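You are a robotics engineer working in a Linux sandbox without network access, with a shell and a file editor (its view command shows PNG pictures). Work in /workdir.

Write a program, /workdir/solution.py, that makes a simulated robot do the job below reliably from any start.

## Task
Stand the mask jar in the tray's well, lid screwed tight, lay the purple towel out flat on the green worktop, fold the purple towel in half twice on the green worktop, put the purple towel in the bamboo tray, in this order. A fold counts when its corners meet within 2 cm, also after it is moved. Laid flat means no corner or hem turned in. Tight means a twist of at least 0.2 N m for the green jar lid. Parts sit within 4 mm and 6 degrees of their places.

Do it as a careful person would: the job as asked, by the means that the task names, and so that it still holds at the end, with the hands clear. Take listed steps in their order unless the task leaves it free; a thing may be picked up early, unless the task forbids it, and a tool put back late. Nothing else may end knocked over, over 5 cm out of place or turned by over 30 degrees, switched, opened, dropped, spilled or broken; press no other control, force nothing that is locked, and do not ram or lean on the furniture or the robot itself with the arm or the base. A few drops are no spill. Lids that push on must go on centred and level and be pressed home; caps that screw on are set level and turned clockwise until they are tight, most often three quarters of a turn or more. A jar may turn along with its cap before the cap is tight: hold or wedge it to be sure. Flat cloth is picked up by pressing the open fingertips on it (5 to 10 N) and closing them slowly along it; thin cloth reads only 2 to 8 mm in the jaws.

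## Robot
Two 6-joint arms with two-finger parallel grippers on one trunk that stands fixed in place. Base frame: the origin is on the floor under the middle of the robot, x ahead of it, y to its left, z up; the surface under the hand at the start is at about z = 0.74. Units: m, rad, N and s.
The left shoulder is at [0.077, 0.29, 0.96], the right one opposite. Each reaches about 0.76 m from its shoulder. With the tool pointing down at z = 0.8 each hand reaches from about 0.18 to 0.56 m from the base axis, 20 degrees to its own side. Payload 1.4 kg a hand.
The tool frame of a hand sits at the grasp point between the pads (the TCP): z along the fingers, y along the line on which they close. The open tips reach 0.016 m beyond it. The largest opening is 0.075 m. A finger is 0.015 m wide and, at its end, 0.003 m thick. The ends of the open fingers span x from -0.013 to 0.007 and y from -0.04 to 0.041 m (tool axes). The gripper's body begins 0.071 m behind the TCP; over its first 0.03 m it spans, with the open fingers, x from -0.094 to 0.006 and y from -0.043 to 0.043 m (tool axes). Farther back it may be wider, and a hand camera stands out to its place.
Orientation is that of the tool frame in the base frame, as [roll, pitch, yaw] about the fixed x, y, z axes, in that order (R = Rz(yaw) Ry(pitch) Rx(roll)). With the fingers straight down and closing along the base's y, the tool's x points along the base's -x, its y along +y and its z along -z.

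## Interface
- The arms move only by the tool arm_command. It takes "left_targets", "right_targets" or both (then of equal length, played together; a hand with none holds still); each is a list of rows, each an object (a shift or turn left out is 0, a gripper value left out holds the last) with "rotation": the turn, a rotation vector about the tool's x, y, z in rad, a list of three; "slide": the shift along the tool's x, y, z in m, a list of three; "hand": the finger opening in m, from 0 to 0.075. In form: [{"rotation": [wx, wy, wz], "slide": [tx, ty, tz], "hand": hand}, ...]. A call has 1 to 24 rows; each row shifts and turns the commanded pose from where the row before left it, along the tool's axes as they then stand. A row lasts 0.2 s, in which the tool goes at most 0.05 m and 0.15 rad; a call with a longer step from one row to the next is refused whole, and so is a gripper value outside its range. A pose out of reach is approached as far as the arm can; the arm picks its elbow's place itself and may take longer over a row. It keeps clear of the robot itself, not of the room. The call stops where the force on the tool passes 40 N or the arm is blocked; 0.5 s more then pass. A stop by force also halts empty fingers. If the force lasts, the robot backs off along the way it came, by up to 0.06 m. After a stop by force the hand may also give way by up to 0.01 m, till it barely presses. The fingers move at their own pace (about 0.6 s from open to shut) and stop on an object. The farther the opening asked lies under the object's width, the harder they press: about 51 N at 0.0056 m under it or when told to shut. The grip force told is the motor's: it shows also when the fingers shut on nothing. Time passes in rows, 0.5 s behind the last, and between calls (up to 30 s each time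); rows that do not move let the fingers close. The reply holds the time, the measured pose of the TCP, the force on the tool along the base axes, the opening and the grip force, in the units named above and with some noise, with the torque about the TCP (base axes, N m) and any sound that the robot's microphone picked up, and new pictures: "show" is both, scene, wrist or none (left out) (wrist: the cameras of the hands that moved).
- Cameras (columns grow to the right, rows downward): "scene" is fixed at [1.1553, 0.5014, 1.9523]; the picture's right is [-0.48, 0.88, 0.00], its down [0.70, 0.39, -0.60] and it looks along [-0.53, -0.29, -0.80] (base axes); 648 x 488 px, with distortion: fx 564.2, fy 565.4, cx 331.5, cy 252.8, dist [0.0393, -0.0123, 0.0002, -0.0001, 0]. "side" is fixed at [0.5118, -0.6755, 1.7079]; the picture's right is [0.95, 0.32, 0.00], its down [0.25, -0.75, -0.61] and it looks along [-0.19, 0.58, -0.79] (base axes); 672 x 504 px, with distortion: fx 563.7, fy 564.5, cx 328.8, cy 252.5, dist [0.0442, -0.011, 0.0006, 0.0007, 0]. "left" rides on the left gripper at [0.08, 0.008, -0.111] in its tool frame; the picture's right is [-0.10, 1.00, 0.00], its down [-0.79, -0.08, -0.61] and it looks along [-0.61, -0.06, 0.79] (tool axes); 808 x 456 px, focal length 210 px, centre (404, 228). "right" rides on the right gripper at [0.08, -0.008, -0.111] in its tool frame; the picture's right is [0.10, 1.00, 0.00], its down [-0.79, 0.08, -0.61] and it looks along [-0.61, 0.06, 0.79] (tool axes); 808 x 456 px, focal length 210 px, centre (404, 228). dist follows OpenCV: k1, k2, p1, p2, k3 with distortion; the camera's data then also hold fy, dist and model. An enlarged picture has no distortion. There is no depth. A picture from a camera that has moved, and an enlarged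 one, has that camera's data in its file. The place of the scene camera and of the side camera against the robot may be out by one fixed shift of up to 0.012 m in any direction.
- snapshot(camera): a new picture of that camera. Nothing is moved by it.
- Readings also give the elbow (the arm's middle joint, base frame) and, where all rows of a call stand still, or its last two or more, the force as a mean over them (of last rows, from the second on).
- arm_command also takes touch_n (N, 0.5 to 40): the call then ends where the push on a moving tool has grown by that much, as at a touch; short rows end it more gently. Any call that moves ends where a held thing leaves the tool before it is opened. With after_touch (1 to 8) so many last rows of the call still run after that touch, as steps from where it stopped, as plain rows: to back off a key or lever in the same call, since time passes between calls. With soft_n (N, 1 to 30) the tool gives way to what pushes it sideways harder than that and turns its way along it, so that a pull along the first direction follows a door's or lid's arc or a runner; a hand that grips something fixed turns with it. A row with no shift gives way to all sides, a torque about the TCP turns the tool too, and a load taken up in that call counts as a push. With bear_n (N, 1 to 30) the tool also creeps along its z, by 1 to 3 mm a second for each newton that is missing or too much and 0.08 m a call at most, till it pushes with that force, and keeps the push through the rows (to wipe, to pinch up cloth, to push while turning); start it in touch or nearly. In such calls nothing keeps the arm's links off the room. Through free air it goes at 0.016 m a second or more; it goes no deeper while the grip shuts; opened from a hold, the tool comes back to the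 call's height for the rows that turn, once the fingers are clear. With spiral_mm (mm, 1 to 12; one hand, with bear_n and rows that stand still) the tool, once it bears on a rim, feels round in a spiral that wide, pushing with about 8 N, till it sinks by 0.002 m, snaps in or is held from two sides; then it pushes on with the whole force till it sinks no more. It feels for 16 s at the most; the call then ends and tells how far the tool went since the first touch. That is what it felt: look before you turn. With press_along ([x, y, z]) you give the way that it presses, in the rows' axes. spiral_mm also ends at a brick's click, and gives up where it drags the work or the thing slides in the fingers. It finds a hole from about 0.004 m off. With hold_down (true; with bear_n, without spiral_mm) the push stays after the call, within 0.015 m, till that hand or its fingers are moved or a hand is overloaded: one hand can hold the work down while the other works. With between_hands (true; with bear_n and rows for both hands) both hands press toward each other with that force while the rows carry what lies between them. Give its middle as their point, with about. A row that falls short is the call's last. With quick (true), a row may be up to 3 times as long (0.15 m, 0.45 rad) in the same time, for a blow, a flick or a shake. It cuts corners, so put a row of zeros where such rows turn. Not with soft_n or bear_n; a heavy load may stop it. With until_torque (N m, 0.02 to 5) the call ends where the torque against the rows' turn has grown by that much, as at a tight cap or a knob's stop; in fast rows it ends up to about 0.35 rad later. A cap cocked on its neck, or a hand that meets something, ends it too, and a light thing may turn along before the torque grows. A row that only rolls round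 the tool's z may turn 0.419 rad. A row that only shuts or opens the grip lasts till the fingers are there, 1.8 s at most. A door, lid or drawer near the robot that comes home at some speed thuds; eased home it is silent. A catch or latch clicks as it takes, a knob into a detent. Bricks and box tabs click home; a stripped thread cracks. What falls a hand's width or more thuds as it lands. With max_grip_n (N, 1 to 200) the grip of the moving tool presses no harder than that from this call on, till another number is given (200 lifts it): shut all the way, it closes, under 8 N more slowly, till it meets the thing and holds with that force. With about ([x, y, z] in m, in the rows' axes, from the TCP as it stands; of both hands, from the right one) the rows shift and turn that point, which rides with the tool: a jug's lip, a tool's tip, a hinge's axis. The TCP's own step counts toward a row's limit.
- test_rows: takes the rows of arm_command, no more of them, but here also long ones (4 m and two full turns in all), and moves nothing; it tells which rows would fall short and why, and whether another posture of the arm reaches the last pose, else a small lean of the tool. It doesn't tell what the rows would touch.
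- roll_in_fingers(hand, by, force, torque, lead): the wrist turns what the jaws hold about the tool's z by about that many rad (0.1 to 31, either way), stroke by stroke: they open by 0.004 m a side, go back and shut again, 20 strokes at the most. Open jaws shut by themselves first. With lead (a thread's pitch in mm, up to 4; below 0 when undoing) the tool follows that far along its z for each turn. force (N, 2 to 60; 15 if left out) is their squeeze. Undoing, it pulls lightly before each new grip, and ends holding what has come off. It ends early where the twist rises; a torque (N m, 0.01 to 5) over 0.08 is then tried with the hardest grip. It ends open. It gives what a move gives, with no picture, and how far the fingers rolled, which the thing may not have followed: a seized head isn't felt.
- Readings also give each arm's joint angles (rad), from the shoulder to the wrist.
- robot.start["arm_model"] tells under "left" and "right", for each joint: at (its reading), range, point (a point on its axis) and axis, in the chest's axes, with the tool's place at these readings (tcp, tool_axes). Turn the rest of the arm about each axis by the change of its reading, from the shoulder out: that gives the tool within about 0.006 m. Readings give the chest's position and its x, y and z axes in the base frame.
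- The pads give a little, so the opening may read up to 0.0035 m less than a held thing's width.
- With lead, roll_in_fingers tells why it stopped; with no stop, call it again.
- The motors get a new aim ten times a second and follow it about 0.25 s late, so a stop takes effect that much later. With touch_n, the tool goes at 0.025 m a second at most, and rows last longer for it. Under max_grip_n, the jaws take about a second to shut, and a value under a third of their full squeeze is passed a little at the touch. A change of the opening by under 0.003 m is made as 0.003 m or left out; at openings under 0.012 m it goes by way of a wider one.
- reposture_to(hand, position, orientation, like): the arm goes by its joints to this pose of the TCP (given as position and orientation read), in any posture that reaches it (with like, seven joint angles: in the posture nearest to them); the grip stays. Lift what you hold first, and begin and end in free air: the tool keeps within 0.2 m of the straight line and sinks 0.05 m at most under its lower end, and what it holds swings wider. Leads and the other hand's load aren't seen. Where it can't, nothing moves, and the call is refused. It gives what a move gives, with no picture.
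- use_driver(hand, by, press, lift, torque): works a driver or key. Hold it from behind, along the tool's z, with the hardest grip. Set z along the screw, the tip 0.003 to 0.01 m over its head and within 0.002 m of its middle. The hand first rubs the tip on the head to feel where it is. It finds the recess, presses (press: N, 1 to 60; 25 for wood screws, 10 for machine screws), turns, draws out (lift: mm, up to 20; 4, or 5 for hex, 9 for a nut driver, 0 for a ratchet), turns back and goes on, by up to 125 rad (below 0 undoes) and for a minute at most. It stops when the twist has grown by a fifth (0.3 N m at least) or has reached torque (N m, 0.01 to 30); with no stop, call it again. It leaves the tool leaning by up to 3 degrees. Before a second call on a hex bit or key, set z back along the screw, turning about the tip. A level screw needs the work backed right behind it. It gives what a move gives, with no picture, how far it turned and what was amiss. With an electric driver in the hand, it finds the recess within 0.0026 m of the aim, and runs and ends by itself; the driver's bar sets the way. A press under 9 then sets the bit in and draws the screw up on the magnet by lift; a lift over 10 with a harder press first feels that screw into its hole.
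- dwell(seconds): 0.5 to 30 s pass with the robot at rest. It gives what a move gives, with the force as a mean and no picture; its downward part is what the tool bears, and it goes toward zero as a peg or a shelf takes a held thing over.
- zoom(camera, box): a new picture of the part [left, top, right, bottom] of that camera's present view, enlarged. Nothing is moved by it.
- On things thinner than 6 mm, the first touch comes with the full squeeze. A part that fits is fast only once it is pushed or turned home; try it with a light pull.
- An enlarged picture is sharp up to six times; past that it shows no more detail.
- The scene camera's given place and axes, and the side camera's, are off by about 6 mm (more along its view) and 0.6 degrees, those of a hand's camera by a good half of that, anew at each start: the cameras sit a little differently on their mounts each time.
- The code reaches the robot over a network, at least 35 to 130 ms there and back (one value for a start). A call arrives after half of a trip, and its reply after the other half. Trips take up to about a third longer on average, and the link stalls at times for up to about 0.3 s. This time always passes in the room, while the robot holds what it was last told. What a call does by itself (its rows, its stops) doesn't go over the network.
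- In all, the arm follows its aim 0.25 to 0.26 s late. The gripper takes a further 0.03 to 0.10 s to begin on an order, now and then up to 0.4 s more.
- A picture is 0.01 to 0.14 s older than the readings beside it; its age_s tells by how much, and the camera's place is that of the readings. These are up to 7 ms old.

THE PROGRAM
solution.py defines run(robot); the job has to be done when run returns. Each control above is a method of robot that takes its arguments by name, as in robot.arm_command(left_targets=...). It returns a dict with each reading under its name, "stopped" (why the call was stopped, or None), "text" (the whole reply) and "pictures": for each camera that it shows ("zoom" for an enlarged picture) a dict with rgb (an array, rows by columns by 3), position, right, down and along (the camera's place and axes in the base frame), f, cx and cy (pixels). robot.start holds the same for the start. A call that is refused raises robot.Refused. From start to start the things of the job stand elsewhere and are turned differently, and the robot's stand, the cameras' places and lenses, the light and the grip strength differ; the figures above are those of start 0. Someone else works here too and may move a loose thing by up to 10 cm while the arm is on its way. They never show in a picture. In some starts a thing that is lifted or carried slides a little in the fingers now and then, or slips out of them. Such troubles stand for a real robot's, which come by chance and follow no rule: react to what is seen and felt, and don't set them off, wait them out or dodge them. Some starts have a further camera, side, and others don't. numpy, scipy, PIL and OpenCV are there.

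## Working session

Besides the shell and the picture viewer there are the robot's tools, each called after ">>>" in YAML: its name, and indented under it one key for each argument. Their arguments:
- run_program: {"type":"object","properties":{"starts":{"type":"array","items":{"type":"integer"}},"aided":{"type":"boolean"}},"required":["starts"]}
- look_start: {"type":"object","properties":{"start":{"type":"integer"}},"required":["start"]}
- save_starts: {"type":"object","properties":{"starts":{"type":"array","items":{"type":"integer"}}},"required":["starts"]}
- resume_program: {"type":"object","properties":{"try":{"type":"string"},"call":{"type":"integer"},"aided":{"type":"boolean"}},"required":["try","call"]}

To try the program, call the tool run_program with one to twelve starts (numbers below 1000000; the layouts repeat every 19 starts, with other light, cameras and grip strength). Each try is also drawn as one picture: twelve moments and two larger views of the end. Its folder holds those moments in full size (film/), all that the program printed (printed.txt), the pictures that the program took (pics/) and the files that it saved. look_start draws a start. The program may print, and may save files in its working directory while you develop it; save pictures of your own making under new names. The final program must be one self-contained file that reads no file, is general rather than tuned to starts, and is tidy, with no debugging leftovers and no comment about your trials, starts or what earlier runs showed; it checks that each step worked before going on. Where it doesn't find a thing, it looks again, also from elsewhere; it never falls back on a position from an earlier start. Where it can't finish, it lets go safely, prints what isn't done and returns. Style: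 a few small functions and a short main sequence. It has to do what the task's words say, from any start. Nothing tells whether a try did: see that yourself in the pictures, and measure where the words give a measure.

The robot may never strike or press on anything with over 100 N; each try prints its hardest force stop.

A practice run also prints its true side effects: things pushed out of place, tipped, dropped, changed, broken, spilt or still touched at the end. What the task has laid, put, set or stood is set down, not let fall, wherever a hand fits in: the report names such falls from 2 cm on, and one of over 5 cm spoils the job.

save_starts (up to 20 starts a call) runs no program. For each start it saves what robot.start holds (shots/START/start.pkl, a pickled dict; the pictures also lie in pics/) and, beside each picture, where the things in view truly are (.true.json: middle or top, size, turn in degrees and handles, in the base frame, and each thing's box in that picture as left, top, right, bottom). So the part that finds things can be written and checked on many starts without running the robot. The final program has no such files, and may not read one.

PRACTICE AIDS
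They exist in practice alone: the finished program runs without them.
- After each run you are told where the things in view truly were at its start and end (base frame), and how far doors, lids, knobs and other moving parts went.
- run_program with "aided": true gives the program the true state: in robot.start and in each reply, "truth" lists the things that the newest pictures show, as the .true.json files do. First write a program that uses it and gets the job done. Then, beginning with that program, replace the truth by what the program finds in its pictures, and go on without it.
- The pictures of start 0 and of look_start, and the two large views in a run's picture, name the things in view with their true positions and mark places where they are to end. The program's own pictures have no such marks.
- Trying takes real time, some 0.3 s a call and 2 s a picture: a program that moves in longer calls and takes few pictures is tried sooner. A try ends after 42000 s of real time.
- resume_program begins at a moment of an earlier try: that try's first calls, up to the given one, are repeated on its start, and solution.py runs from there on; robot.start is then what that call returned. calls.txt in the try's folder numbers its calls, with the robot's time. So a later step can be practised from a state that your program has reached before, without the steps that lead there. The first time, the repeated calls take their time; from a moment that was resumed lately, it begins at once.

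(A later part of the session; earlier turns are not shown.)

```bash
cd /workdir/dev; cat parts/f_fold.py; cat exp68.py; cat exp69.py; cat build.py
```

```text
# ---------------------------------------------------------------- folding the towel

def find_corner(body, arm, point, way, height, reach=0.075):
    """Just where the corner is that points along a way and is expected within reach of a point."""
    view = look(body, arm, [at(point + 0.08 * corner, height) for corner in CORNERS])
    tip = Shape(body, [view], height, Grid(point - reach, point + reach, 0.0006)).tip(way)
    trace("corner", view, tip, height)
    if abs(tip - point).max() > 0.8 * reach:
        raise Failed("the towel isn't where it was seen")
    return tip


def ease(body, goals):
    """Brings the fingertips to their points, heights and axes, making up for how far the soft arms have stayed off."""
    poses = {arm: fingertips(*goal) for arm, goal in goals.items()}
    poses = {arm: [(place + arm.aimed[0] - arm.pose[0], axes)] for arm, (place, axes) in poses.items()}
    if body.move(poses, step=0.015, rest=2) or not all(map(holds_cloth, goals)):
        raise Failed("the towel was lost on the way")


def tips_place(arm):
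    place, axes = arm.pose
    return (place + TIP * axes[:, 2])[:2]


def first_fold(body, shape):
    """Takes both near corners, each with one finger on the worktop beside it, and turns them over onto the far ones."""
    angle, _, tips, _ = shape.survey()
    ahead, left = toward(angle), toward(angle + np.pi / 2)
    near, far = dict(zip(body.arms, tips[[3, 0]])), dict(zip(body.arms, tips[[2, 1]]))
    axes = {arm: facing(angle - arm.sign * np.pi / 2, 0, arm.sign * 0.06) for arm in body.arms}
    inset = {arm: 0.006 * ahead - arm.sign * 0.022 * left for arm in body.arms}
    body.travel({arm: fingertips(near[arm] + inset[arm], 0.06, axes[arm]) for arm in body.arms}, 0.1, hand=0.055, rest=2)
    near = {arm: find_corner(body, arm, near[arm], angle + arm.sign * 2.36, 0.006) for arm in body.arms}
    press_on(body, {arm: (near[arm] + inset[arm], axes[arm]) for arm in body.arms}, 0.055, 8)
    inset = {arm: tips_place(arm) - near[arm] for arm in body.arms}
    trace("inset", *inset.values())
    shut_on(body, body.arms)
    axes = {arm: facing(-arm.sign * np.pi / 2) for arm in body.arms}
    edge, y = max(0.46, body.worktop.near + 0.2), tips[:, 1].mean()
    half = norm(tips_place(body.left) - tips_place(body.right)) / 2 + 0.004
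    lead(body, {arm: [(tips_place(arm), 0.025, axes[arm]), ([edge - 0.2, y + arm.sign * half], 0.095, axes[arm])] for arm in body.arms}, rest=2)
    far = {arm: np.array([edge, y + arm.sign * LENGTH / 2]) for arm in body.arms}
    for path in ((0.1, 0.089), (0.05, 0.074), (0.015, 0.044)), ():
        far = {arm: find_corner(body, arm, far[arm], arm.sign * 0.785, 0.007) for arm in body.arms}
        trace("far", tw(body))
        middle, across = np.mean(list(far.values()), axis=0), unit(far[body.left] - far[body.right])
        ahead = across[::-1] * [1, -1]
        goals = {arm: middle + (0.009 + arm.sign * half + sum(inset.values()) @ left / 2) * across
                 - (inset[arm] @ toward(angle) + 0.025) * ahead for arm in body.arms}
        axes = {arm: facing(heading(-arm.sign * across)) for arm in body.arms}
        if path:
            lead(body, {arm: [(goals[arm] - by * ahead, height, axes[arm]) for by, height in path] for arm in body.arms}, step=0.02, rest=2)
    ease(body, {arm: (goals[arm], 0.029, axes[arm]) for arm in body.arms})
    trace("landed", *(tips_place(arm) - goals[arm] for arm in body.arms), tw(body))
    body.grip(body.arms, OPEN)
    trace("pairs", "open")
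    body.move({arm: [shifted(arm.aimed, [*(0.04 * ahead), 0]), shifted(arm.aimed, [*(0.04 * ahead), 0.06])] for arm in body.arms}, step=0.015)
    trace("pairs", "FOLD1")


def farthest(view, y, low, high):
    """How far forward the cloth reaches between two heights, taking it to lie in the upright plane at y."""
    cloth = ndimage.binary_opening(is_towel(view) & view.clear, iterations=2)
    rays = view.rays(np.argwhere(cloth)[:, ::-1])
    x, _, z = (view.place + rays * (y - view.place[1]) / rays[:, 1:2]).T
    return max(x[(z > TOP + low) & (z < TOP + high)], default=np.nan)


def second_fold(body, shape):
    """The right hand takes the strip's right end, draws the strip toward itself and turns that end over onto the other."""
    arm, angle = body.right, shape.rectangle((WIDTH / 2, LENGTH))[1]
    ahead, left = toward(angle), toward(angle + np.pi / 2)
    corner, inset = shape.tip(angle - 1.1), 0.005 * left - 0.055 * ahead
    axes = facing(angle, 0.15, 0.1)
    body.travel({arm: fingertips(corner + inset, 0.07, axes)}, 0.1, hand=OPEN, rest=2)
    corner = find_corner(body, arm, corner, angle - 1.25, 0.007)
    press_on(body, {arm: (corner + inset, axes)}, OPEN, 11, layers=2)
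    inset = (tips_place(arm) - corner) @ np.c_[ahead, left]
    trace("inset", inset)
    shut_on(body, [arm])
    if arm.gap < 0.0035:
        raise Failed("the fingers caught one layer only")
    x, rim = tips_place(arm)[0], body.tray.middle[1] + 0.095
    axes = facing(0, 0.15)
    lead(body, {arm: [(tips_place(arm), 0.025, axes), ([x, rim], 0.115, axes), ([x, rim - 0.05], 0.175, axes),
                      ([x, rim + 0.1], 0.14, axes)]}, rest=2)
    corner = find_corner(body, arm, np.array([x + 0.045, rim + 0.255]), 0.785, 0.013)
    goal = corner + [inset[0], -inset[1] - 0.036]
    body.travel({body.left: (at(corner + [-0.035, 0.17], 0.08), facing(-np.pi / 2, 0.45))}, 0.1, hand=OPEN, rest=0)
    lead(body, {arm: [(goal - [0, 0.05], 0.094, axes), (goal - [0, 0.012], 0.055, axes)]}, step=0.02, rest=2)
    corner, tips = find_corner(body, arm, corner, 0.95, 0.013, 0.025), tips_place(arm)
    view = look(body, body.left, surroundings(corner, 0.1))
    beyond = farthest(view, tips[1], 0.05, 0.12) - farthest(view, corner[1], -0.005, 0.02)
    trace("beyond", beyond, view)
    if not abs(beyond) < 0.04:
        raise Failed("the towel's ends were not seen together")
    goal, axes = np.array([tips[0] - beyond - 0.005, corner[1] - inset[1] - 0.036]), facing(0, 0.15, -0.7)
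    body.go(body.left, shifted(body.left.aimed, [0, 0.1, 0.04]), rest=0)
    lead(body, {arm: [(goal - [0, 0.008], 0.036, axes)]}, step=0.02, rest=2)
    ease(body, {arm: (goal, 0.026, axes)})
    trace("landed", tips_place(arm) - goal); trace("stack", "held")
    body.go(arm, shifted(arm.aimed, -0.018 * axes[:, 1]), step=0.006, hand=(0.012, 0.05), rest=2)
    trace("stack", "open")
    body.go(arm, shifted(arm.aimed, [0, 0.04, 0.005]), shifted(arm.aimed, [0, 0.05, 0.06]), step=0.015)
    trace("stack", "FOLD2")


# ---------------------------------------------------------------- putting the towel in the tray

def shove(body, start, goal, yaws, layers=4):
    """Presses on the folded towel and slides it from one point and yaw to another."""
    arm = body.right
    press_on(body, {arm: (start, facing(yaws[0]))}, OPEN, 5, layers)
    body.go(arm, *(pressing(arm, point, facing(yaw), 5, layers) for point, yaw in zip(np.linspace(start, goal, 5), np.linspace(*yaws, 5))),
            step=0.02)
    body.go(arm, raised(arm.aimed, 0.08))
    trace("stack", "SHOVED")


def draw_into_tray(body, middle):
    """Takes the folded towel by its closed side and draws it over the rim."""
    arm, tray, angle = body.right, body.tray, body.closed + np.pi / 2
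    point = middle + (PACKET[0] / 2 - 0.021) * toward(body.closed) - 0.03 * toward(angle)
    pinch(body, {arm: (point, facing(angle, 0, 0.15))}, OPEN, 12, layers=2)
    goal, axes = tray.hollow - 0.018 * tray.along, facing(tray.angle - 0.12)
    way = ((0.16, 0.06), (0.12, 0.073), (0.06, 0.077), (0.02, 0.07), (-0.032, 0.035))
    lead(body, {arm: [(point, 0.025, facing(angle)), *((goal + by * tray.left, height, axes) for by, height in way)]}, step=0.02, rest=2)
    trace("drawn", arm)
    body.grip([arm], OPEN)
    body.go(arm, *(shifted(arm.aimed, [*(-0.03 * tray.left), height]) for height in (0.012, 0.08)), step=0.015)
    trace("stack", "END")


def stow_step(body, shape):
    """Takes the next step in putting the folded towel in the tray; gives whether it lies there."""
    tray, (corners, angle) = body.tray, shape.rectangle(PACKET)
    middle, beside = corners.mean(0), tray.hollow + 0.24 * tray.left
    body.closed += wrap(2 * (angle - body.closed)) / 2
    swing = wrap(tray.angle - np.pi / 2 - body.closed)
    over = (abs((shape.outline - tray.hollow) @ np.c_[tray.along, tray.left]) - HOLLOW / 2).max()
    trace("stow", over, middle - tray.hollow, swing)
    if over < 0.003:
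        return True
    if norm(middle - tray.hollow) < 0.06:
        shove(body, middle, tray.hollow, (0, swing), layers=6)
    elif tray.outside(shape.outline).min() < -0.01:
        body.folds = 0
    elif norm(middle - beside) < 0.03 and abs(swing) < 0.2:
        draw_into_tray(body, middle)
    else:
        shove(body, middle, beside, (np.pi / 4 - swing / 2, np.pi / 4 + swing / 2))
        body.closed += swing
    return False


# ---------------------------------------------------------------- the job

def towel_step(body):
    """Looks how the towel lies and takes the next step; gives whether it lies in the tray, folded twice."""
    shape = see_towel(body, (0.004, 0.008, 0.015)[body.folds])
    if body.folds and abs(shape.size() - (STRIP, PACKET)[body.folds - 1]).max() > 0.02:
        print("The fold is not true: the towel is spread out again.")
        trace("REDO", shape.size())
        body.folds = 0
    if body.folds == 2:
        return stow_step(body, shape)
    if body.folds == 1:
        second_fold(body, shape)
        body.folds, body.closed = 2, np.pi
        return False
    if lies_flat(body, shape):
        trace("FLAT")
        first_fold(body, shape)
        body.folds = 1
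    else:
        spread_step(body, shape)
    return False


def persist(body, step, tidy, times):
    """Repeats a step till it says that its part of the job is done; gives whether it did."""
    body.troubled = untidy = False
    for _ in range(times):
        try:
            if untidy:
                tidy(body)
            untidy = False
            if step(body):
                return True
        except (Failed, body.robot.Refused) as mishap:
            print("Trying again:", mishap)
            trace("FAILED", mishap)
            body.troubled = untidy = True
    with suppress(Failed, body.robot.Refused):
        tidy(body)
        rest(body)
    return False


PARTS = [("finding the worktop and the tray", survey, rest, 3),
         ("screwing the lid tight and standing the jar in the well", jar_step, put_back, 16),
         ("laying the towel flat, folding it twice and putting it in the tray", towel_step, lay_down, 50),
         ("making sure that the jar still stands in the well", jar_step, put_back, 5)]


def run(robot):
    body = Body(robot)
    for number, (_, *how) in enumerate(PARTS):
        if not persist(body, *how):
            print("Not done:", "; ".join(part[0] for part in PARTS[number:]))
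            return
    print("The closed jar stands in the well, and the folded towel lies in the tray.")
def side(b,c,name,yaw,pitch,dist,h=.03):
    L=b.left;F=facing(yaw,pitch);cam=at(c[:2]-dist*toward(yaw),0);p=cam-F@CAMERA;p[2]=TOP+h
    if not b.fits(L,(p,F)): return say(name,'no fit')
    b.travel({L:(p,F)},.1,hand=OPEN,rest=2)
    v=look(b,L,surroundings(c,.04));name+=str(b.robot.n);keep(name,v);cv2.imwrite(name+'.png',v.rgb[::-1,::-1,::-1]);pickle.dump(fresh(b),open(name+'.pkl','wb'))
_second=second_fold
def second_fold(b,s):
    _second(b,s);c=fresh(b).mean(0);b.travel({b.right:station(b.right,REST)})
    side(b,c,'ka',-1.57,.8,.2);side(b,c,'kb',-2.1,.8,.2)
def run(robot):
    t=time.time()
    try:
        b=begin(robot)
        if not b.tight or not hasattr(b,'tray'): say('JAR DONE',persist(b,jar_step,put_back,16))
        say('TOWEL DONE',persist(b,towel_step,lay_down,40));trace('stack','FINAL')
        say('CHECK',persist(b,jar_step,put_back,3))
        b.robot.snapshot(camera='scene');say('jar',true_of(b,'mask jar')*1e3,b.tray.well*1e3)
        say('wall',time.time()-t,b.reply['t'])
    except Exception:
        import traceback;say(traceback.format_exc())
Q=dict(n=4,pics=1)
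def pic(b,n):
    if Q['pics']: zshot(b,n,(.2,-.2,0),(.55,.35,.42))
_lead=lead
def lead(b,paths,**k):
    if k.get('step')==.048 and len(paths[b.left])>1 and Q['pics']:
        for i,j in((0,2),(2,3),(3,5)): _lead(b,{a:p[i:j] for a,p in paths.items()},**k);pic(b,f'a{j}')
    else:
        if len(paths)==2 and len(paths[b.left])==2: pic(b,'held')
        _lead(b,paths,**k)
        if k.get('step')==.048: pic(b,'a0')
def run(robot):
    b=begin(robot)
    try:
        for i in range(Q['n']):
            s=see_towel(b)
            if lies_flat(b,s): say(0,'FLAT');break
            try: spread_step(b,s)
            except Failed as e: trace('FAILED',e);lay_down(b)
            Q['pics']=0
        else: see_towel(b)
    except Exception:
        import traceback;say(traceback.format_exc())
import sys,glob
src=''.join(open(f).read() for f in sorted(glob.glob('/workdir/dev/parts/*.py')))
open('/workdir/dev/lib.py','w').write(src)
if len(sys.argv)>1:
    open('/workdir/solution.py','w').write(src+''.join(open('/workdir/dev/'+f).read() for f in sys.argv[1:] if f!='final'))
```

```bash
cd /workdir/dev; cat harness.py
```

```text
import pickle, os, time
np.set_printoptions(suppress=True, precision=1, linewidth=200)
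OUT = open('dev.txt', 'w')
def say(*a):
    print(*a, file=OUT, flush=True)
class Counting:
    def __init__(s, r): s.watch = 0; s.r = r; s.n = 0; s.truth = {}; s.note(r.start)
    def note(s, reply):
        for t in reply.get('truth') or []: s.truth[t['name']] = t
    def __getattr__(s, k):
        f = getattr(s.r, k)
        if k in ('start', 'Refused'): return f
        def g(**kw):
            if k=='arm_command' and 'show' not in kw and getattr(s,'watch',0): kw['show']='wrist'
            s.n += 1; reply = f(**kw); s.note(reply)
            odd = [l[:300] for l in reply['text'].split('\n') if not l.startswith(('left_', 'right_', 'chest', 't:', 'left joints allow', 'right joints allow', 'stops so far', 'picture'))]
            if odd and k not in ('snapshot', 'zoom', 'test_rows'): say('  !', s.n, k, odd)
            return reply
        return g
def save_state(b, **extra):
    st = dict(arms=[{k: v for k, v in a.__dict__.items() if k not in('reply','load')} for a in b.arms], top=b.worktop.numbers, n=b.robot.n, truth=b.robot.truth,
              extra={**getattr(b, 'extra', {}), **extra}, model=b.start0, job={k:getattr(b,k) for k in('tight','tried','folds','closed','troubled')}, tray=b.tray.__dict__)
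    b.extra = st['extra']
    pickle.dump(st, open(f'state_{b.robot.n}.pkl', 'wb')); pass
def begin(robot, state=None):
    r = Counting(robot)
    if state is None:
        b = Body(r); b.start0 = {k: v for k, v in robot.start.items() if k != 'pictures'}; b.views = survey(b)
        keep_all('views',b.views)
        T = r.truth; c = T.get('green worktop', {}).get('top'); w = b.worktop
        b.extra = {}
        if c:
            mid = np.array([w.far - .305 - .003, (w.left + w.right) / 2 + .001]); b.extra['gauge'] = (np.array(c[:2]), mid, w.numbers[0])
        save_state(b); return b
    st = pickle.load(open(state, 'rb')); b = Body.__new__(Body); b.robot = r; r.n = st['n']; r.truth = {**st['truth'], **r.truth}
    b.left, b.right = b.arms = Arm.__new__(Arm), Arm.__new__(Arm)
    for a, d in zip(b.arms, st['arms']): a.__dict__.update(d)
    b.worktop = Worktop(st['top']); b.extra = st['extra']; b.start0 = st['model']; b.reply = robot.start
    if 'left_position' in robot.start: b.take(robot.start)
    b.troubled=False;b.tried=[(0,0)]
    b.__dict__.update(st.get('job') or dict(tight=b.extra.get('tight',True),tried=[],folds=0,closed=np.pi))
    if 'tray' in st: b.tray=Tray.__new__(Tray);b.tray.__dict__.update(st['tray'])
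    return b
def mine(b, p):
    c, mid, yaw = b.extra['gauge']; p = np.array(p, float); out = p.copy()
    out[..., :2] = (p[..., :2] - c + mid) @ turn([0, 0, yaw])[:2, :2].T; return out
def true_of(b, name, key='centre'): return mine(b, b.robot.truth[name][key])
def keep(name, v):
    d = dict(rgb=v.rgb, focal=v.focal, centre=v.centre, place=v.place, axes=v.axes, colour=v.arm.colour, arm=v.arm.side if v.arm else None)
    pickle.dump(d, open(name + '.view', 'wb'))
def tell(b, arm, tag=''):
    r = b.reply; s = arm.side
    say(b.robot.n, tag, 't', r['t'], 'p', (arm.pose[0] - TOP * UP) * 1e3, 'F', r.get(s + '_mean force', r[s + '_wrist_force']), 'Tq', r[s + '_wrist_torque'], 'gap', r[s + '_finger_gap'], r[s + '_grip_force'], 'miss', (arm.measured[0] - arm.aim[0]) * 1e3)
def box(c,r,h): return np.array([[c[0]+i*r,c[1]+j*r,TOP+k*h] for i in(-1,1) for j in(-1,1) for k in(0,1)])
def towel(b,tag=''):
    t=b.robot.truth['purple towel'];c=mine(b,t['own_corners'])
    say('   towel',tag,((c-TOP*UP)*1e3).round().astype(int).tolist(),'top',round(t['top_z']-TOP,3),'open',t['lies_open'],'sides',norm(c-np.roll(c,-1,0))*1e3,{k:v for k,v in t.items() if k not in('name','centre','corners','top_z','own_corners','lies_open','box')})
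    return c
def shot(b,name,cam='scene'):
    r=b.robot.snapshot(camera=cam);cv2.imwrite(name+'.png',r['pictures'][cam]['rgb'][...,::-1])
def pinch0(b,spots,opening=.04,depth=.004,rows=5):
    b.move({a:[(at(p,.06),F)] for a,(p,F) in spots.items()},hand=opening,rest=0)
    b.move({a:[(at(p,.03),F),(at(p,depth),F)] for a,(p,F) in spots.items()},rest=2,step=.015)
    for a in spots: tell(b,a,'pressed')
    b.send({a:[{'hand':h} for h in np.linspace(opening,0,rows+1)[1:].tolist()]+[{}] for a in spots},show='wrist')
    for a in spots: tell(b,a,'shut')
def depth(a,p,force): return force*norm(np.array(p[:2])-a.points[1][:2])**2/60
def pinch1(b,spots,opening=.05,force=8,layers=1,grip=30,above=.06):
    h=.018+.003*layers
    b.move({a:[(at(p,above),F)] for a,(p,F) in spots.items()},hand=opening,rest=0)
    b.move({a:[(at(p,h+.012),F),(at(p,h-depth(a,p,force)),F)] for a,(p,F) in spots.items()},rest=1,step=.015)
    for a in spots: tell(b,a,'pressed')
    b.send({a:[{'hand':0},{}] for a in spots},max_grip_n=grip)
    for a in spots: tell(b,a,'shut')
def fold1(b,c):
    L,R=b.arms;far={R:c[1,:2],L:c[2,:2]}
    P={a:far[a]+[-.033,-a.sign*.014] for a in b.arms}
    F=lambda a:facing(-a.sign*np.pi/2)
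    pinch1(b,{a:(P[a],F(a)) for a in b.arms},opening=.045)
    yc=(P[L][1]+P[R][1])/2
    def both(*path,**k): return b.move({a:[(at([x if x else P[a][0],yc+a.sign*.208 if x else P[a][1]],h),F(a)) for x,h in path] for a in b.arms},**k)
    both((0,.04),(.48,.2),(.52,.31),step=.03,rest=2)
    both((.44,.26),(.31,.13),step=.03,rest=1);shot(b,'f1a');c=towel(b)
    free={R:c[0,:2],L:c[3,:2]}
    def fin(*path,**k): return b.move({a:[(at(free[a]+[dx,-a.sign*.011],h),F(a)) for dx,h in path] for a in b.arms},**k)
    fin((-.11,.105),(-.065,.06),(-.048,.035),(-.048,.012),step=.02);shot(b,'f1b');towel(b);tell(b,L);tell(b,R)
    fin((-.014,.012),step=.006,hand=(.004,.07));tell(b,L);tell(b,R)
    fin((-.014,.06),(-.06,.16));shot(b,'f1c');return towel(b,'FOLD1')
def spread(c): return "spread %.0f"%(max(norm(c[i,:2]-c[j,:2]) for i in range(4) for j in range(i))*1e3)
def purple(v): return norm(v.tint-[-.54,-.78])<.35
def rect_of(b,views,h=.008):
    g=Grid();m=largest(g.share(views,lambda v:purple(v)&(v.beside_hand()>0),h)[0]>.3)
    r=cv2.minAreaRect((g.points[m]*1e3).astype(np.float32));p=cv2.boxPoints(r)/1e3
    say('rect',(p*1e3).round().tolist());return p
def scoop_pose(arm,point,way,tilt,h,opening=OPEN,flip=1):
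    F=facing(heading(way)-flip*np.pi/2,0,flip*tilt)
    low=-np.sign(F[2,1])
    return at(point,h)-F@[0,low*(opening/2+.003),TIP],F
def crease_pose(pin,way,gap,tilt,h,flip=1):
    F=facing(heading(way)-flip*np.pi/2,0,flip*tilt)
    return at(pin,h)-F@[0,flip*(gap/2+.0015),TIP],F
def crease_grip(b,arm,e,way,D=.05,t0=.15,t1=.15,force=7,flip=1,n=14):
    pin=e+D*way;h=.012-depth(arm,pin,force)
    b.go(arm,crease_pose(pin,way,OPEN,t0,.07,flip),hand=OPEN,rest=0)
    b.go(arm,crease_pose(pin,way,OPEN,t0,.035,flip),crease_pose(pin,way,OPEN,t0,h,flip),step=.012);tell(b,arm,'pressed')
    gaps=np.linspace(OPEN,.018,n+1)[1:]
    rows,arm.aim=arm.rows_to([crease_pose(pin,way,g,t,h,flip) for g,t in zip(gaps,np.linspace(t0,t1,n+1)[1:])])
    for r,g in zip(rows,gaps): r['hand']=float(g)
    b.send({arm:rows});tell(b,arm,'narrow')
    b.send({arm:[{'hand':0},{}]},max_grip_n=30);tell(b,arm,'shut')
def pattern(b,u,tag=''):
    t=b.robot.truth['purple towel'];c=mine(b,t['own_corners']);d=(c[:,:2]-c[:,:2].mean(0))*1e3;u=toward(u)
    say('   ',tag,'at',(c.mean(0)[:2]*1e3).round(),'along',(d@u).round(),'across',(d@[-u[1],u[0]]).round(),'z',((c[:,2]-TOP)*1e3).round(),spread(c),'top',round(t['top_z']-TOP,3))
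    return c
def stack(b,u,tag='',order=(1,0,3,2)):
    t=b.robot.truth['purple towel'];c=mine(b,t['own_corners'])[list(order)];d=(c[:,:2]-c[:,:2].mean(0))*1e3;u=toward(u);I=lambda a:np.round(a).astype(int).tolist()
    say(tag,'at',I(c.mean(0)[:2]*1e3),'along',I(d@u),'across',I(d@[-u[1],u[0]]),'z',I((c[:,2]-TOP)*1e3),spread(c))
    return c
def rpy(arm):
    F=arm.pose[1];z=F[:,2];return np.round([np.arcsin(z[0]),np.arcsin(z[1]),heading(-F[:,0])],2).tolist()
def flip2(b,D=.05,w=.03,s=.03,tilt=0.,pitch=.15,rim=-.253,pics=True):
    L,R=b.arms;c=towel(b)
    b.go(L,(at([.3,.33],.22),facing(0)))
    u=unit(c[2:,:2].mean(0)-c[:2,:2].mean(0));n=np.array([u[1],-u[0]]);A=heading(n)
    P=c[:2,:2].mean(0)-w*n+(D-.039)*u
    pinch1(b,{R:(P,facing(A,pitch,.1))},opening=.075,layers=2,force=11);towel(b)
    if pics: keep('p',look(b,R,box(R.pose[0],.05,.04)))
    def go(*path,**k): return b.go(R,*[(at(p,h),facing(A,pitch,r)) for p,h,r in path],**k)
    go((P,.04,.1),([P[0],rim+.0],.13,0),([P[0],rim-.05],.19,0),step=.025);c=towel(b)
    if pics: shot(b,'s2')
    E=c[2:,:2].mean(0);u=toward(np.pi/2);n=toward(0);A=0
    T=E-w*n
    go((T-.22*u,.17,0),(T-.15*u,.155,0),step=.025);c=towel(b);E=c[2:,:2].mean(0);T=E-w*n
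    if pics: shot(b,'s3');keep('q',look(b,R))
    go((T-.09*u,.11,-tilt/2),(T-s*u,.055,-tilt),step=.02);towel(b);tell(b,R);say(rpy(R))
    if pics: shot(b,'s4');keep('r',look(b,R,box(R.pose[0],.06,.04)))
    b.send({R:[{'hand':.075},{}]});shot(b,'s5');stack(b,np.pi/2,'open',(2,3,0,1))
    go((T+(.05-s)*u,.055,-tilt),step=.015)
    go((T+(.04-s)*u,.12,0),(T-.1*u-.03*n,.2,0));shot(b,'s6');return stack(b,np.pi/2,'FOLD2',(2,3,0,1))
def grab(b,arm,e,way,D=.055,tilt=.15,force=7):
    P=e+(D-.039)*way
    pinch1(b,{arm:(P,facing(heading(way)-np.pi/2,0,tilt))},opening=.075,layers=2.5,force=force)
    return P
def flip1(b,D=.035,w=.022,s=.02,shear=.007,goal=.45,op=.055,pics=True,hold=False):
    L,R=b.arms;c=towel(b);c=c[:,:2]
    o=np.argsort(c[:,0]);near=c[o[:2]][np.argsort(-c[o[:2],1])];fi=o[2:][np.argsort(-c[o[2:],1])]
    P={a:near[k]+[D-op/2-.0015,-a.sign*w] for k,a in enumerate(b.arms)}
    F=lambda a,r=0:facing(-a.sign*np.pi/2,0,a.sign*r)
    pinch1(b,{a:(P[a],F(a,.06)) for a in b.arms},opening=op,force=8);towel(b)
    if pics: keep('f1p',look(b,L,box(L.pose[0],.05,.04)))
    def both(f,*path,**k): return b.move({a:[(at(f[a]+[dx,0],h),F(a)) for dx,h in path] for a in b.arms},**k)
    both(P,(0,.04),step=.025,rest=0)
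    G={a:np.array([goal-.2,P[a][1]]) for a in b.arms}
    both(G,(0,.11),step=.025);c=towel(b)[:,:2]
    if pics: shot(b,'f1a')
    T={a:c[fi[k]]+[0,shear-a.sign*(w+.002)] for k,a in enumerate(b.arms)}
    both(T,(-.14,.105),(-.09,.09),(-.055,.06),(-s,.045),step=.02);towel(b);tell(b,L);tell(b,R)
    if pics: shot(b,'f1b');keep('f1q',look(b,L,box(L.pose[0],.05,.04)))
    if hold: return T
    b.send({a:[{'hand':.075},{}] for a in b.arms})
    both(T,(0,.045),(0,.1),(-.1,.18));shot(b,'f1c');return towel(b,'FOLD1')
def into_tray(b,c,A,near,yc,D=.06,w=.035,pics=True):
    L,R=b.arms;O=(2,3,0,1);u=toward(A);n=toward(A-np.pi/2)
    P=c[:,:2].mean(0)-w*n-(D-.039)*u
    pinch1(b,{R:(P,facing(A-np.pi/2,.25,-.15))},opening=.075,layers=2.5,force=12)
    def go(name,*path,**k):
        b.go(R,*[(at([x,y],h),facing(np.radians(a),0,r)) for x,y,h,a,r in path],**{'step':.02,**k})
        if name and pics: shot(b,name);stack(b,np.radians(path[-1][3]+90),name,O)
    y=yc+.065-w;a=np.degrees(A)-90
    go('',(*P,.06,a,0),(P[0]-.02,P[1]-.05,.15,0,0),(.37,-.15,.25,0,0))
    go('t2',(near+.2,y,.25,90,0),(near+.24,y,.245,90,0),rest=3)
    go('t3',(near+.24,y,.215,90,0),(near+.175,y,.18,90,0),(near+.11,y,.11,90,0),(near+.07,y,.055,90,0))
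    b.send({R:[{'hand':.075},{}]});go('t4',(near+.069,y,.055,90,0))
    go('t5',(near+.035,y,.06,90,.2),(near+.01,y,.07,90,.45),step=.012);tell(b,R)
    go('',(near+.04,y,.13,90,.3),(.36,-.15,.2,0,0),step=.035);shot(b,'t6');stack(b,np.pi,'END',O)

def keep_all(name,views):
    pickle.dump([dict(rgb=v.rgb, focal=v.focal, centre=v.centre, place=v.place, axes=v.axes, colour=v.arm.colour, arm=v.arm.side) for v in views],open(name+'.pkl','wb'))
TR={'n':0,'b':None}
def mosaic(b,shape,views,name):
    g=Grid((.17,-.33),(.75,.4),.0012);acc=np.zeros(g.shape+(3,));W=np.zeros(g.shape)
    for v in views:
        w=g.warp(v,v.clear&(v.beside_hand()>0),.004)**4/(1e-3+(norm(g.points-v.place[:2])/(v.place[2]-TOP))**2+.1)**6+1e-12*g.warp(v,v.clear,.004)
        acc+=w[...,None]*g.warp(v,v.rgb,.004);W+=w
    I=np.clip(acc/np.maximum(W,1e-20)[...,None]*1.2,0,255).astype(np.uint8)
    cs,_=cv2.findContours((shape.grid.read(shape.mask,g.points)>.5).astype(np.uint8),cv2.RETR_EXTERNAL,cv2.CHAIN_APPROX_NONE);cv2.drawContours(I,cs,-1,(255,255,0),1)
    if 'purple towel' in b.robot.truth and 'gauge' in b.extra:
        for k,p in enumerate(g.index(mine(b,b.robot.truth['purple towel']['own_corners']))): cv2.circle(I,(int(p[1]),int(p[0])),3,[(255,0,0),(0,255,255),(255,255,255),(0,0,0)][k],-1)
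    cv2.imwrite(name+'.png',I[::-1,::-1,::-1])
def tw(b):
    if 'purple towel' not in b.robot.truth or 'gauge' not in b.extra: return ''
    t=b.robot.truth['purple towel'];c=mine(b,t['own_corners'])
    return f"{((c-TOP*UP)*1e3).round().astype(int).tolist()} open {t['lies_open']} top {round((t['top_z']-TOP)*1e3)}".replace(', ',' ')
def trace(tag,*a):
    b=TR['b'];out=[]
    if tag=='held' or b is None: return
    if tag=='shot': shot(b,f's{b.robot.n+1}');say(b.robot.n,'shot',tw(b));return
    if tag=='shape':
        mosaic(b,a[0],a[1],f'o{b.robot.n}');keep_all(f'views_{b.robot.n}',a[1]);save_state(b);say(b.robot.n,'shape %.3f'%a[0].share,tw(b),*a[2:]);return
    if a and isinstance(a[0],View):
        v,th,pose=a[:3];I=v.rgb.copy()
        for p in v.pixels(pose[0]+th.points@pose[1].T): cv2.circle(I,(int(p[0]+.5),int(p[1]+.5)),1,(255,0,0),-1)
        TR['n']+=1;cv2.imwrite(f"m{TR['n']}.png",I[::-1,::-1,::-1]);keep(f"m{TR['n']}",v);out.append(f"[m{TR['n']}] {th.name}")
        a=((pose[0]-TOP*UP),)+a[3:]
    for x in a:
        if isinstance(x,Arm):
            r=b.reply;out.append(f"{x.side[0]} {np.round((x.pose[0]-TOP*UP)*1e3).astype(int).tolist()} {rpy(x)} Fz {r[x.side+'_wrist_force'][2]} gap {x.gap*1e3:.1f}".replace(', ',' '))
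        elif isinstance(x,tuple): out.append(str(np.round((x[0]-TOP*UP)*1e3,1)))
        elif isinstance(x,np.ndarray): out.append(str(np.round(x*1e3,1)))
        elif isinstance(x,float): out.append(f'{x:.4g}' if abs(x)<.1 else f'{x:.2f}')
        else: out.append(str(x))
    say(b.robot.n,tag,*out)
    if tag=='step': save_state(b,tight=b.tight);keep_all(f'views_{b.robot.n}',b.views)
    T=b.robot.truth
    if getattr(b.robot,'watch',0) and tag in('turned','down','lid above seat','tight','seated','aligned') and 'mask jar' in T:
        say('      true',*[f"{n[-3:]} {np.round((true_of(b,n)-TOP*UP)*1e3).astype(int)} yaw {T[n]['yaw']} tilt {T[n]['tilt']}" for n in('green jar lid','mask jar')])
def find_state(robot):
    import glob
    if robot.start['t']==0: return None
    j=np.r_[np.array(robot.start['left_joint angles'])[JOINTS],np.array(robot.start['right_joint angles'])[JOINTS]]
    for f in sorted(glob.glob('/workdir/runs/0[5-9]*/state_*.pkl')+glob.glob('/workdir/runs/[1-9]*/state_*.pkl')):
        try: st=pickle.load(open(f,'rb'))
        except Exception: continue
        if abs(np.r_[st['arms'][0]['joints'],st['arms'][1]['joints']]-j).max()<1e-6: say('from',f);return f
    raise RuntimeError('no state')
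_begin=begin
def begin(*a):
    if len(a)==1: a=(a[0],find_state(a[0]))
    b=_begin(*a);TR['b']=b
    for arm in b.arms: arm.__dict__.setdefault('lost',False);arm.__dict__.setdefault('load',None)
    return b

def tr(b,tag):
    b.robot.snapshot(camera='left');T=b.robot.truth
    l,j=np.array(T['green jar lid']['centre']),np.array(T['mask jar']['centre'])
    say('   TRUE',tag,'lid-jar',(l-j)*1e3,'jar',j*1e3,'tilt',T['green jar lid']['tilt'],T['mask jar']['tilt'])

def zshot(b,name,lo=(.15,-.25,0),hi=(.6,.3,.4),cam='scene'):
    p=b.start0.get('cams',{}).get(cam) if 0 else None
    if 'cam' not in TR: TR['cam']=b.robot.snapshot(camera=cam)['pictures'][cam]
    p=TR['cam'];X=np.array([[x,y,TOP+z] for x in(lo[0],hi[0]) for y in(lo[1],hi[1]) for z in(lo[2],hi[2])])-p['position']
    u=np.c_[p['cx']+p['f']*(X@p['right'])/(X@p['along']),p['cy']+p['f']*(X@p['down'])/(X@p['along'])]
    H,W=p['rgb'].shape[:2];m=(u.min(0)+u.max(0))/2;h=min(1,max(np.ptp(u,axis=0)/[W,H]))*np.array([W,H])/2;m=np.clip(m,h,[W,H]-h)
    r=b.robot.zoom(camera=cam,box=[int(v) for v in(*(m-h),*(m+h))]);cv2.imwrite(name+'.png',r['pictures']['zoom']['rgb'][...,::-1]);say(b.robot.n,name,tw(b),'gaps %.1f %.1f'%(b.left.gap*1e3,b.right.gap*1e3))
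_trace=trace
def trace(*a):
    try: _trace(*a)
    except Exception as e: say('TRACE ERROR',a[0],repr(e))
def fresh(b):
    b.robot.snapshot(camera='scene');return mine(b,b.robot.truth['purple towel']['own_corners'])
def pairs(b,tag):
    c=fresh(b);o=np.argsort(c[:,1]);I=lambda a:np.round(a*1e3).astype(int).tolist();out=[]
    top=TR.get('top',[0,3])
    for p in (o[:2],o[2:]):
        p=sorted(p,key=lambda k:k in top);out+=[I(c[p[1],:2]-c[p[0],:2]),'z',I(c[p,2]-TOP)]
    say(b.robot.n,tag,'top-bottom R/L',*out,'at',I(c[o[0],:2]),I(c[o[3],:2]))
def stack2(b,tag):
    c=fresh(b);t=b.robot.truth['purple towel'];u=heading(c[:,:2].mean(0)-mine(b,t['centre'])[:2])-.57
    u=np.round(u/(np.pi/2)+(.0))*np.pi/2 if abs(wrap(4*u))<1.2 else u
    stack(b,heading(c[:,:2].mean(0)-mine(b,t['centre'])[:2])+.57 if TR.get('free') else np.round((heading(c[:,:2].mean(0)-mine(b,t['centre'])[:2])+.57)/(np.pi/2))*np.pi/2,f'{b.robot.n} {tag}',(2,3,0,1))
_trace2=trace
def trace(tag,*a):
    b=TR['b']
    try:
        if tag=='corner':
            v,tip,h=a;I=v.rgb.copy();p=v.pixels(at(tip,h));cv2.circle(I,(int(p[0]+.5),int(p[1]+.5)),3,(255,255,0),-1);cv2.imwrite(f'c{b.robot.n}.png',I[::-1,::-1,::-1]);keep(f'c{b.robot.n}',v);pickle.dump((tip,mine(b,b.robot.truth['purple towel']['own_corners']) if b.robot.truth else None),open(f'c{b.robot.n}.true','wb'))
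            if 'purple towel' in b.robot.truth:
                c=mine(b,b.robot.truth['purple towel']['own_corners'])[:,:2];d=(tip-c)*1e3
                say(b.robot.n,'corner',v.arm.side[0],np.round(tip*1e3),'seen-true',[(k,*np.round(d[k],1).tolist()) for k in range(4) if norm(d[k])<45])
        elif tag=='look': v=look(b,a[0],[at(a[1]+.06*c,.01) for c in CORNERS]);keep(f'l{b.robot.n}',v);cv2.imwrite(f'l{b.robot.n}.png',v.rgb[::-1,::-1,::-1])
        elif tag=='pairs': pairs(b,a[0])
        elif tag=='stack': stack2(b,a[0])
        else: _trace2(tag,*a)
    except Exception as e: say('TRACE ERROR',tag,repr(e))
_trace3=trace
def trace(tag,*a):
    b=TR['b']
    if tag=='pic':
        p=a[0].pose[0];zshot(b,f'p{b.robot.n}',(p[0]-.08,p[1]-.07,0),(p[0]+.08,p[1]+.12,.08))
    else: _trace3(tag,*a)
_trace4=trace
def trace(tag,*a):
    b=TR['b']
    if tag=='beyond':
        v=a[1];cv2.imwrite(f'l{b.robot.n}.png',v.rgb[::-1,::-1,::-1]);keep(f'l{b.robot.n}',v);out=''
        if 'purple towel' in b.robot.truth: c=mine(b,b.robot.truth['purple towel']['own_corners']);out='true %.1f'%((c[:2,0].max()-c[2:,0].max())*1e3)
        say(b.robot.n,'beyond %.1f'%(a[0]*1e3),out)
    else: _trace4(tag,*a)
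```

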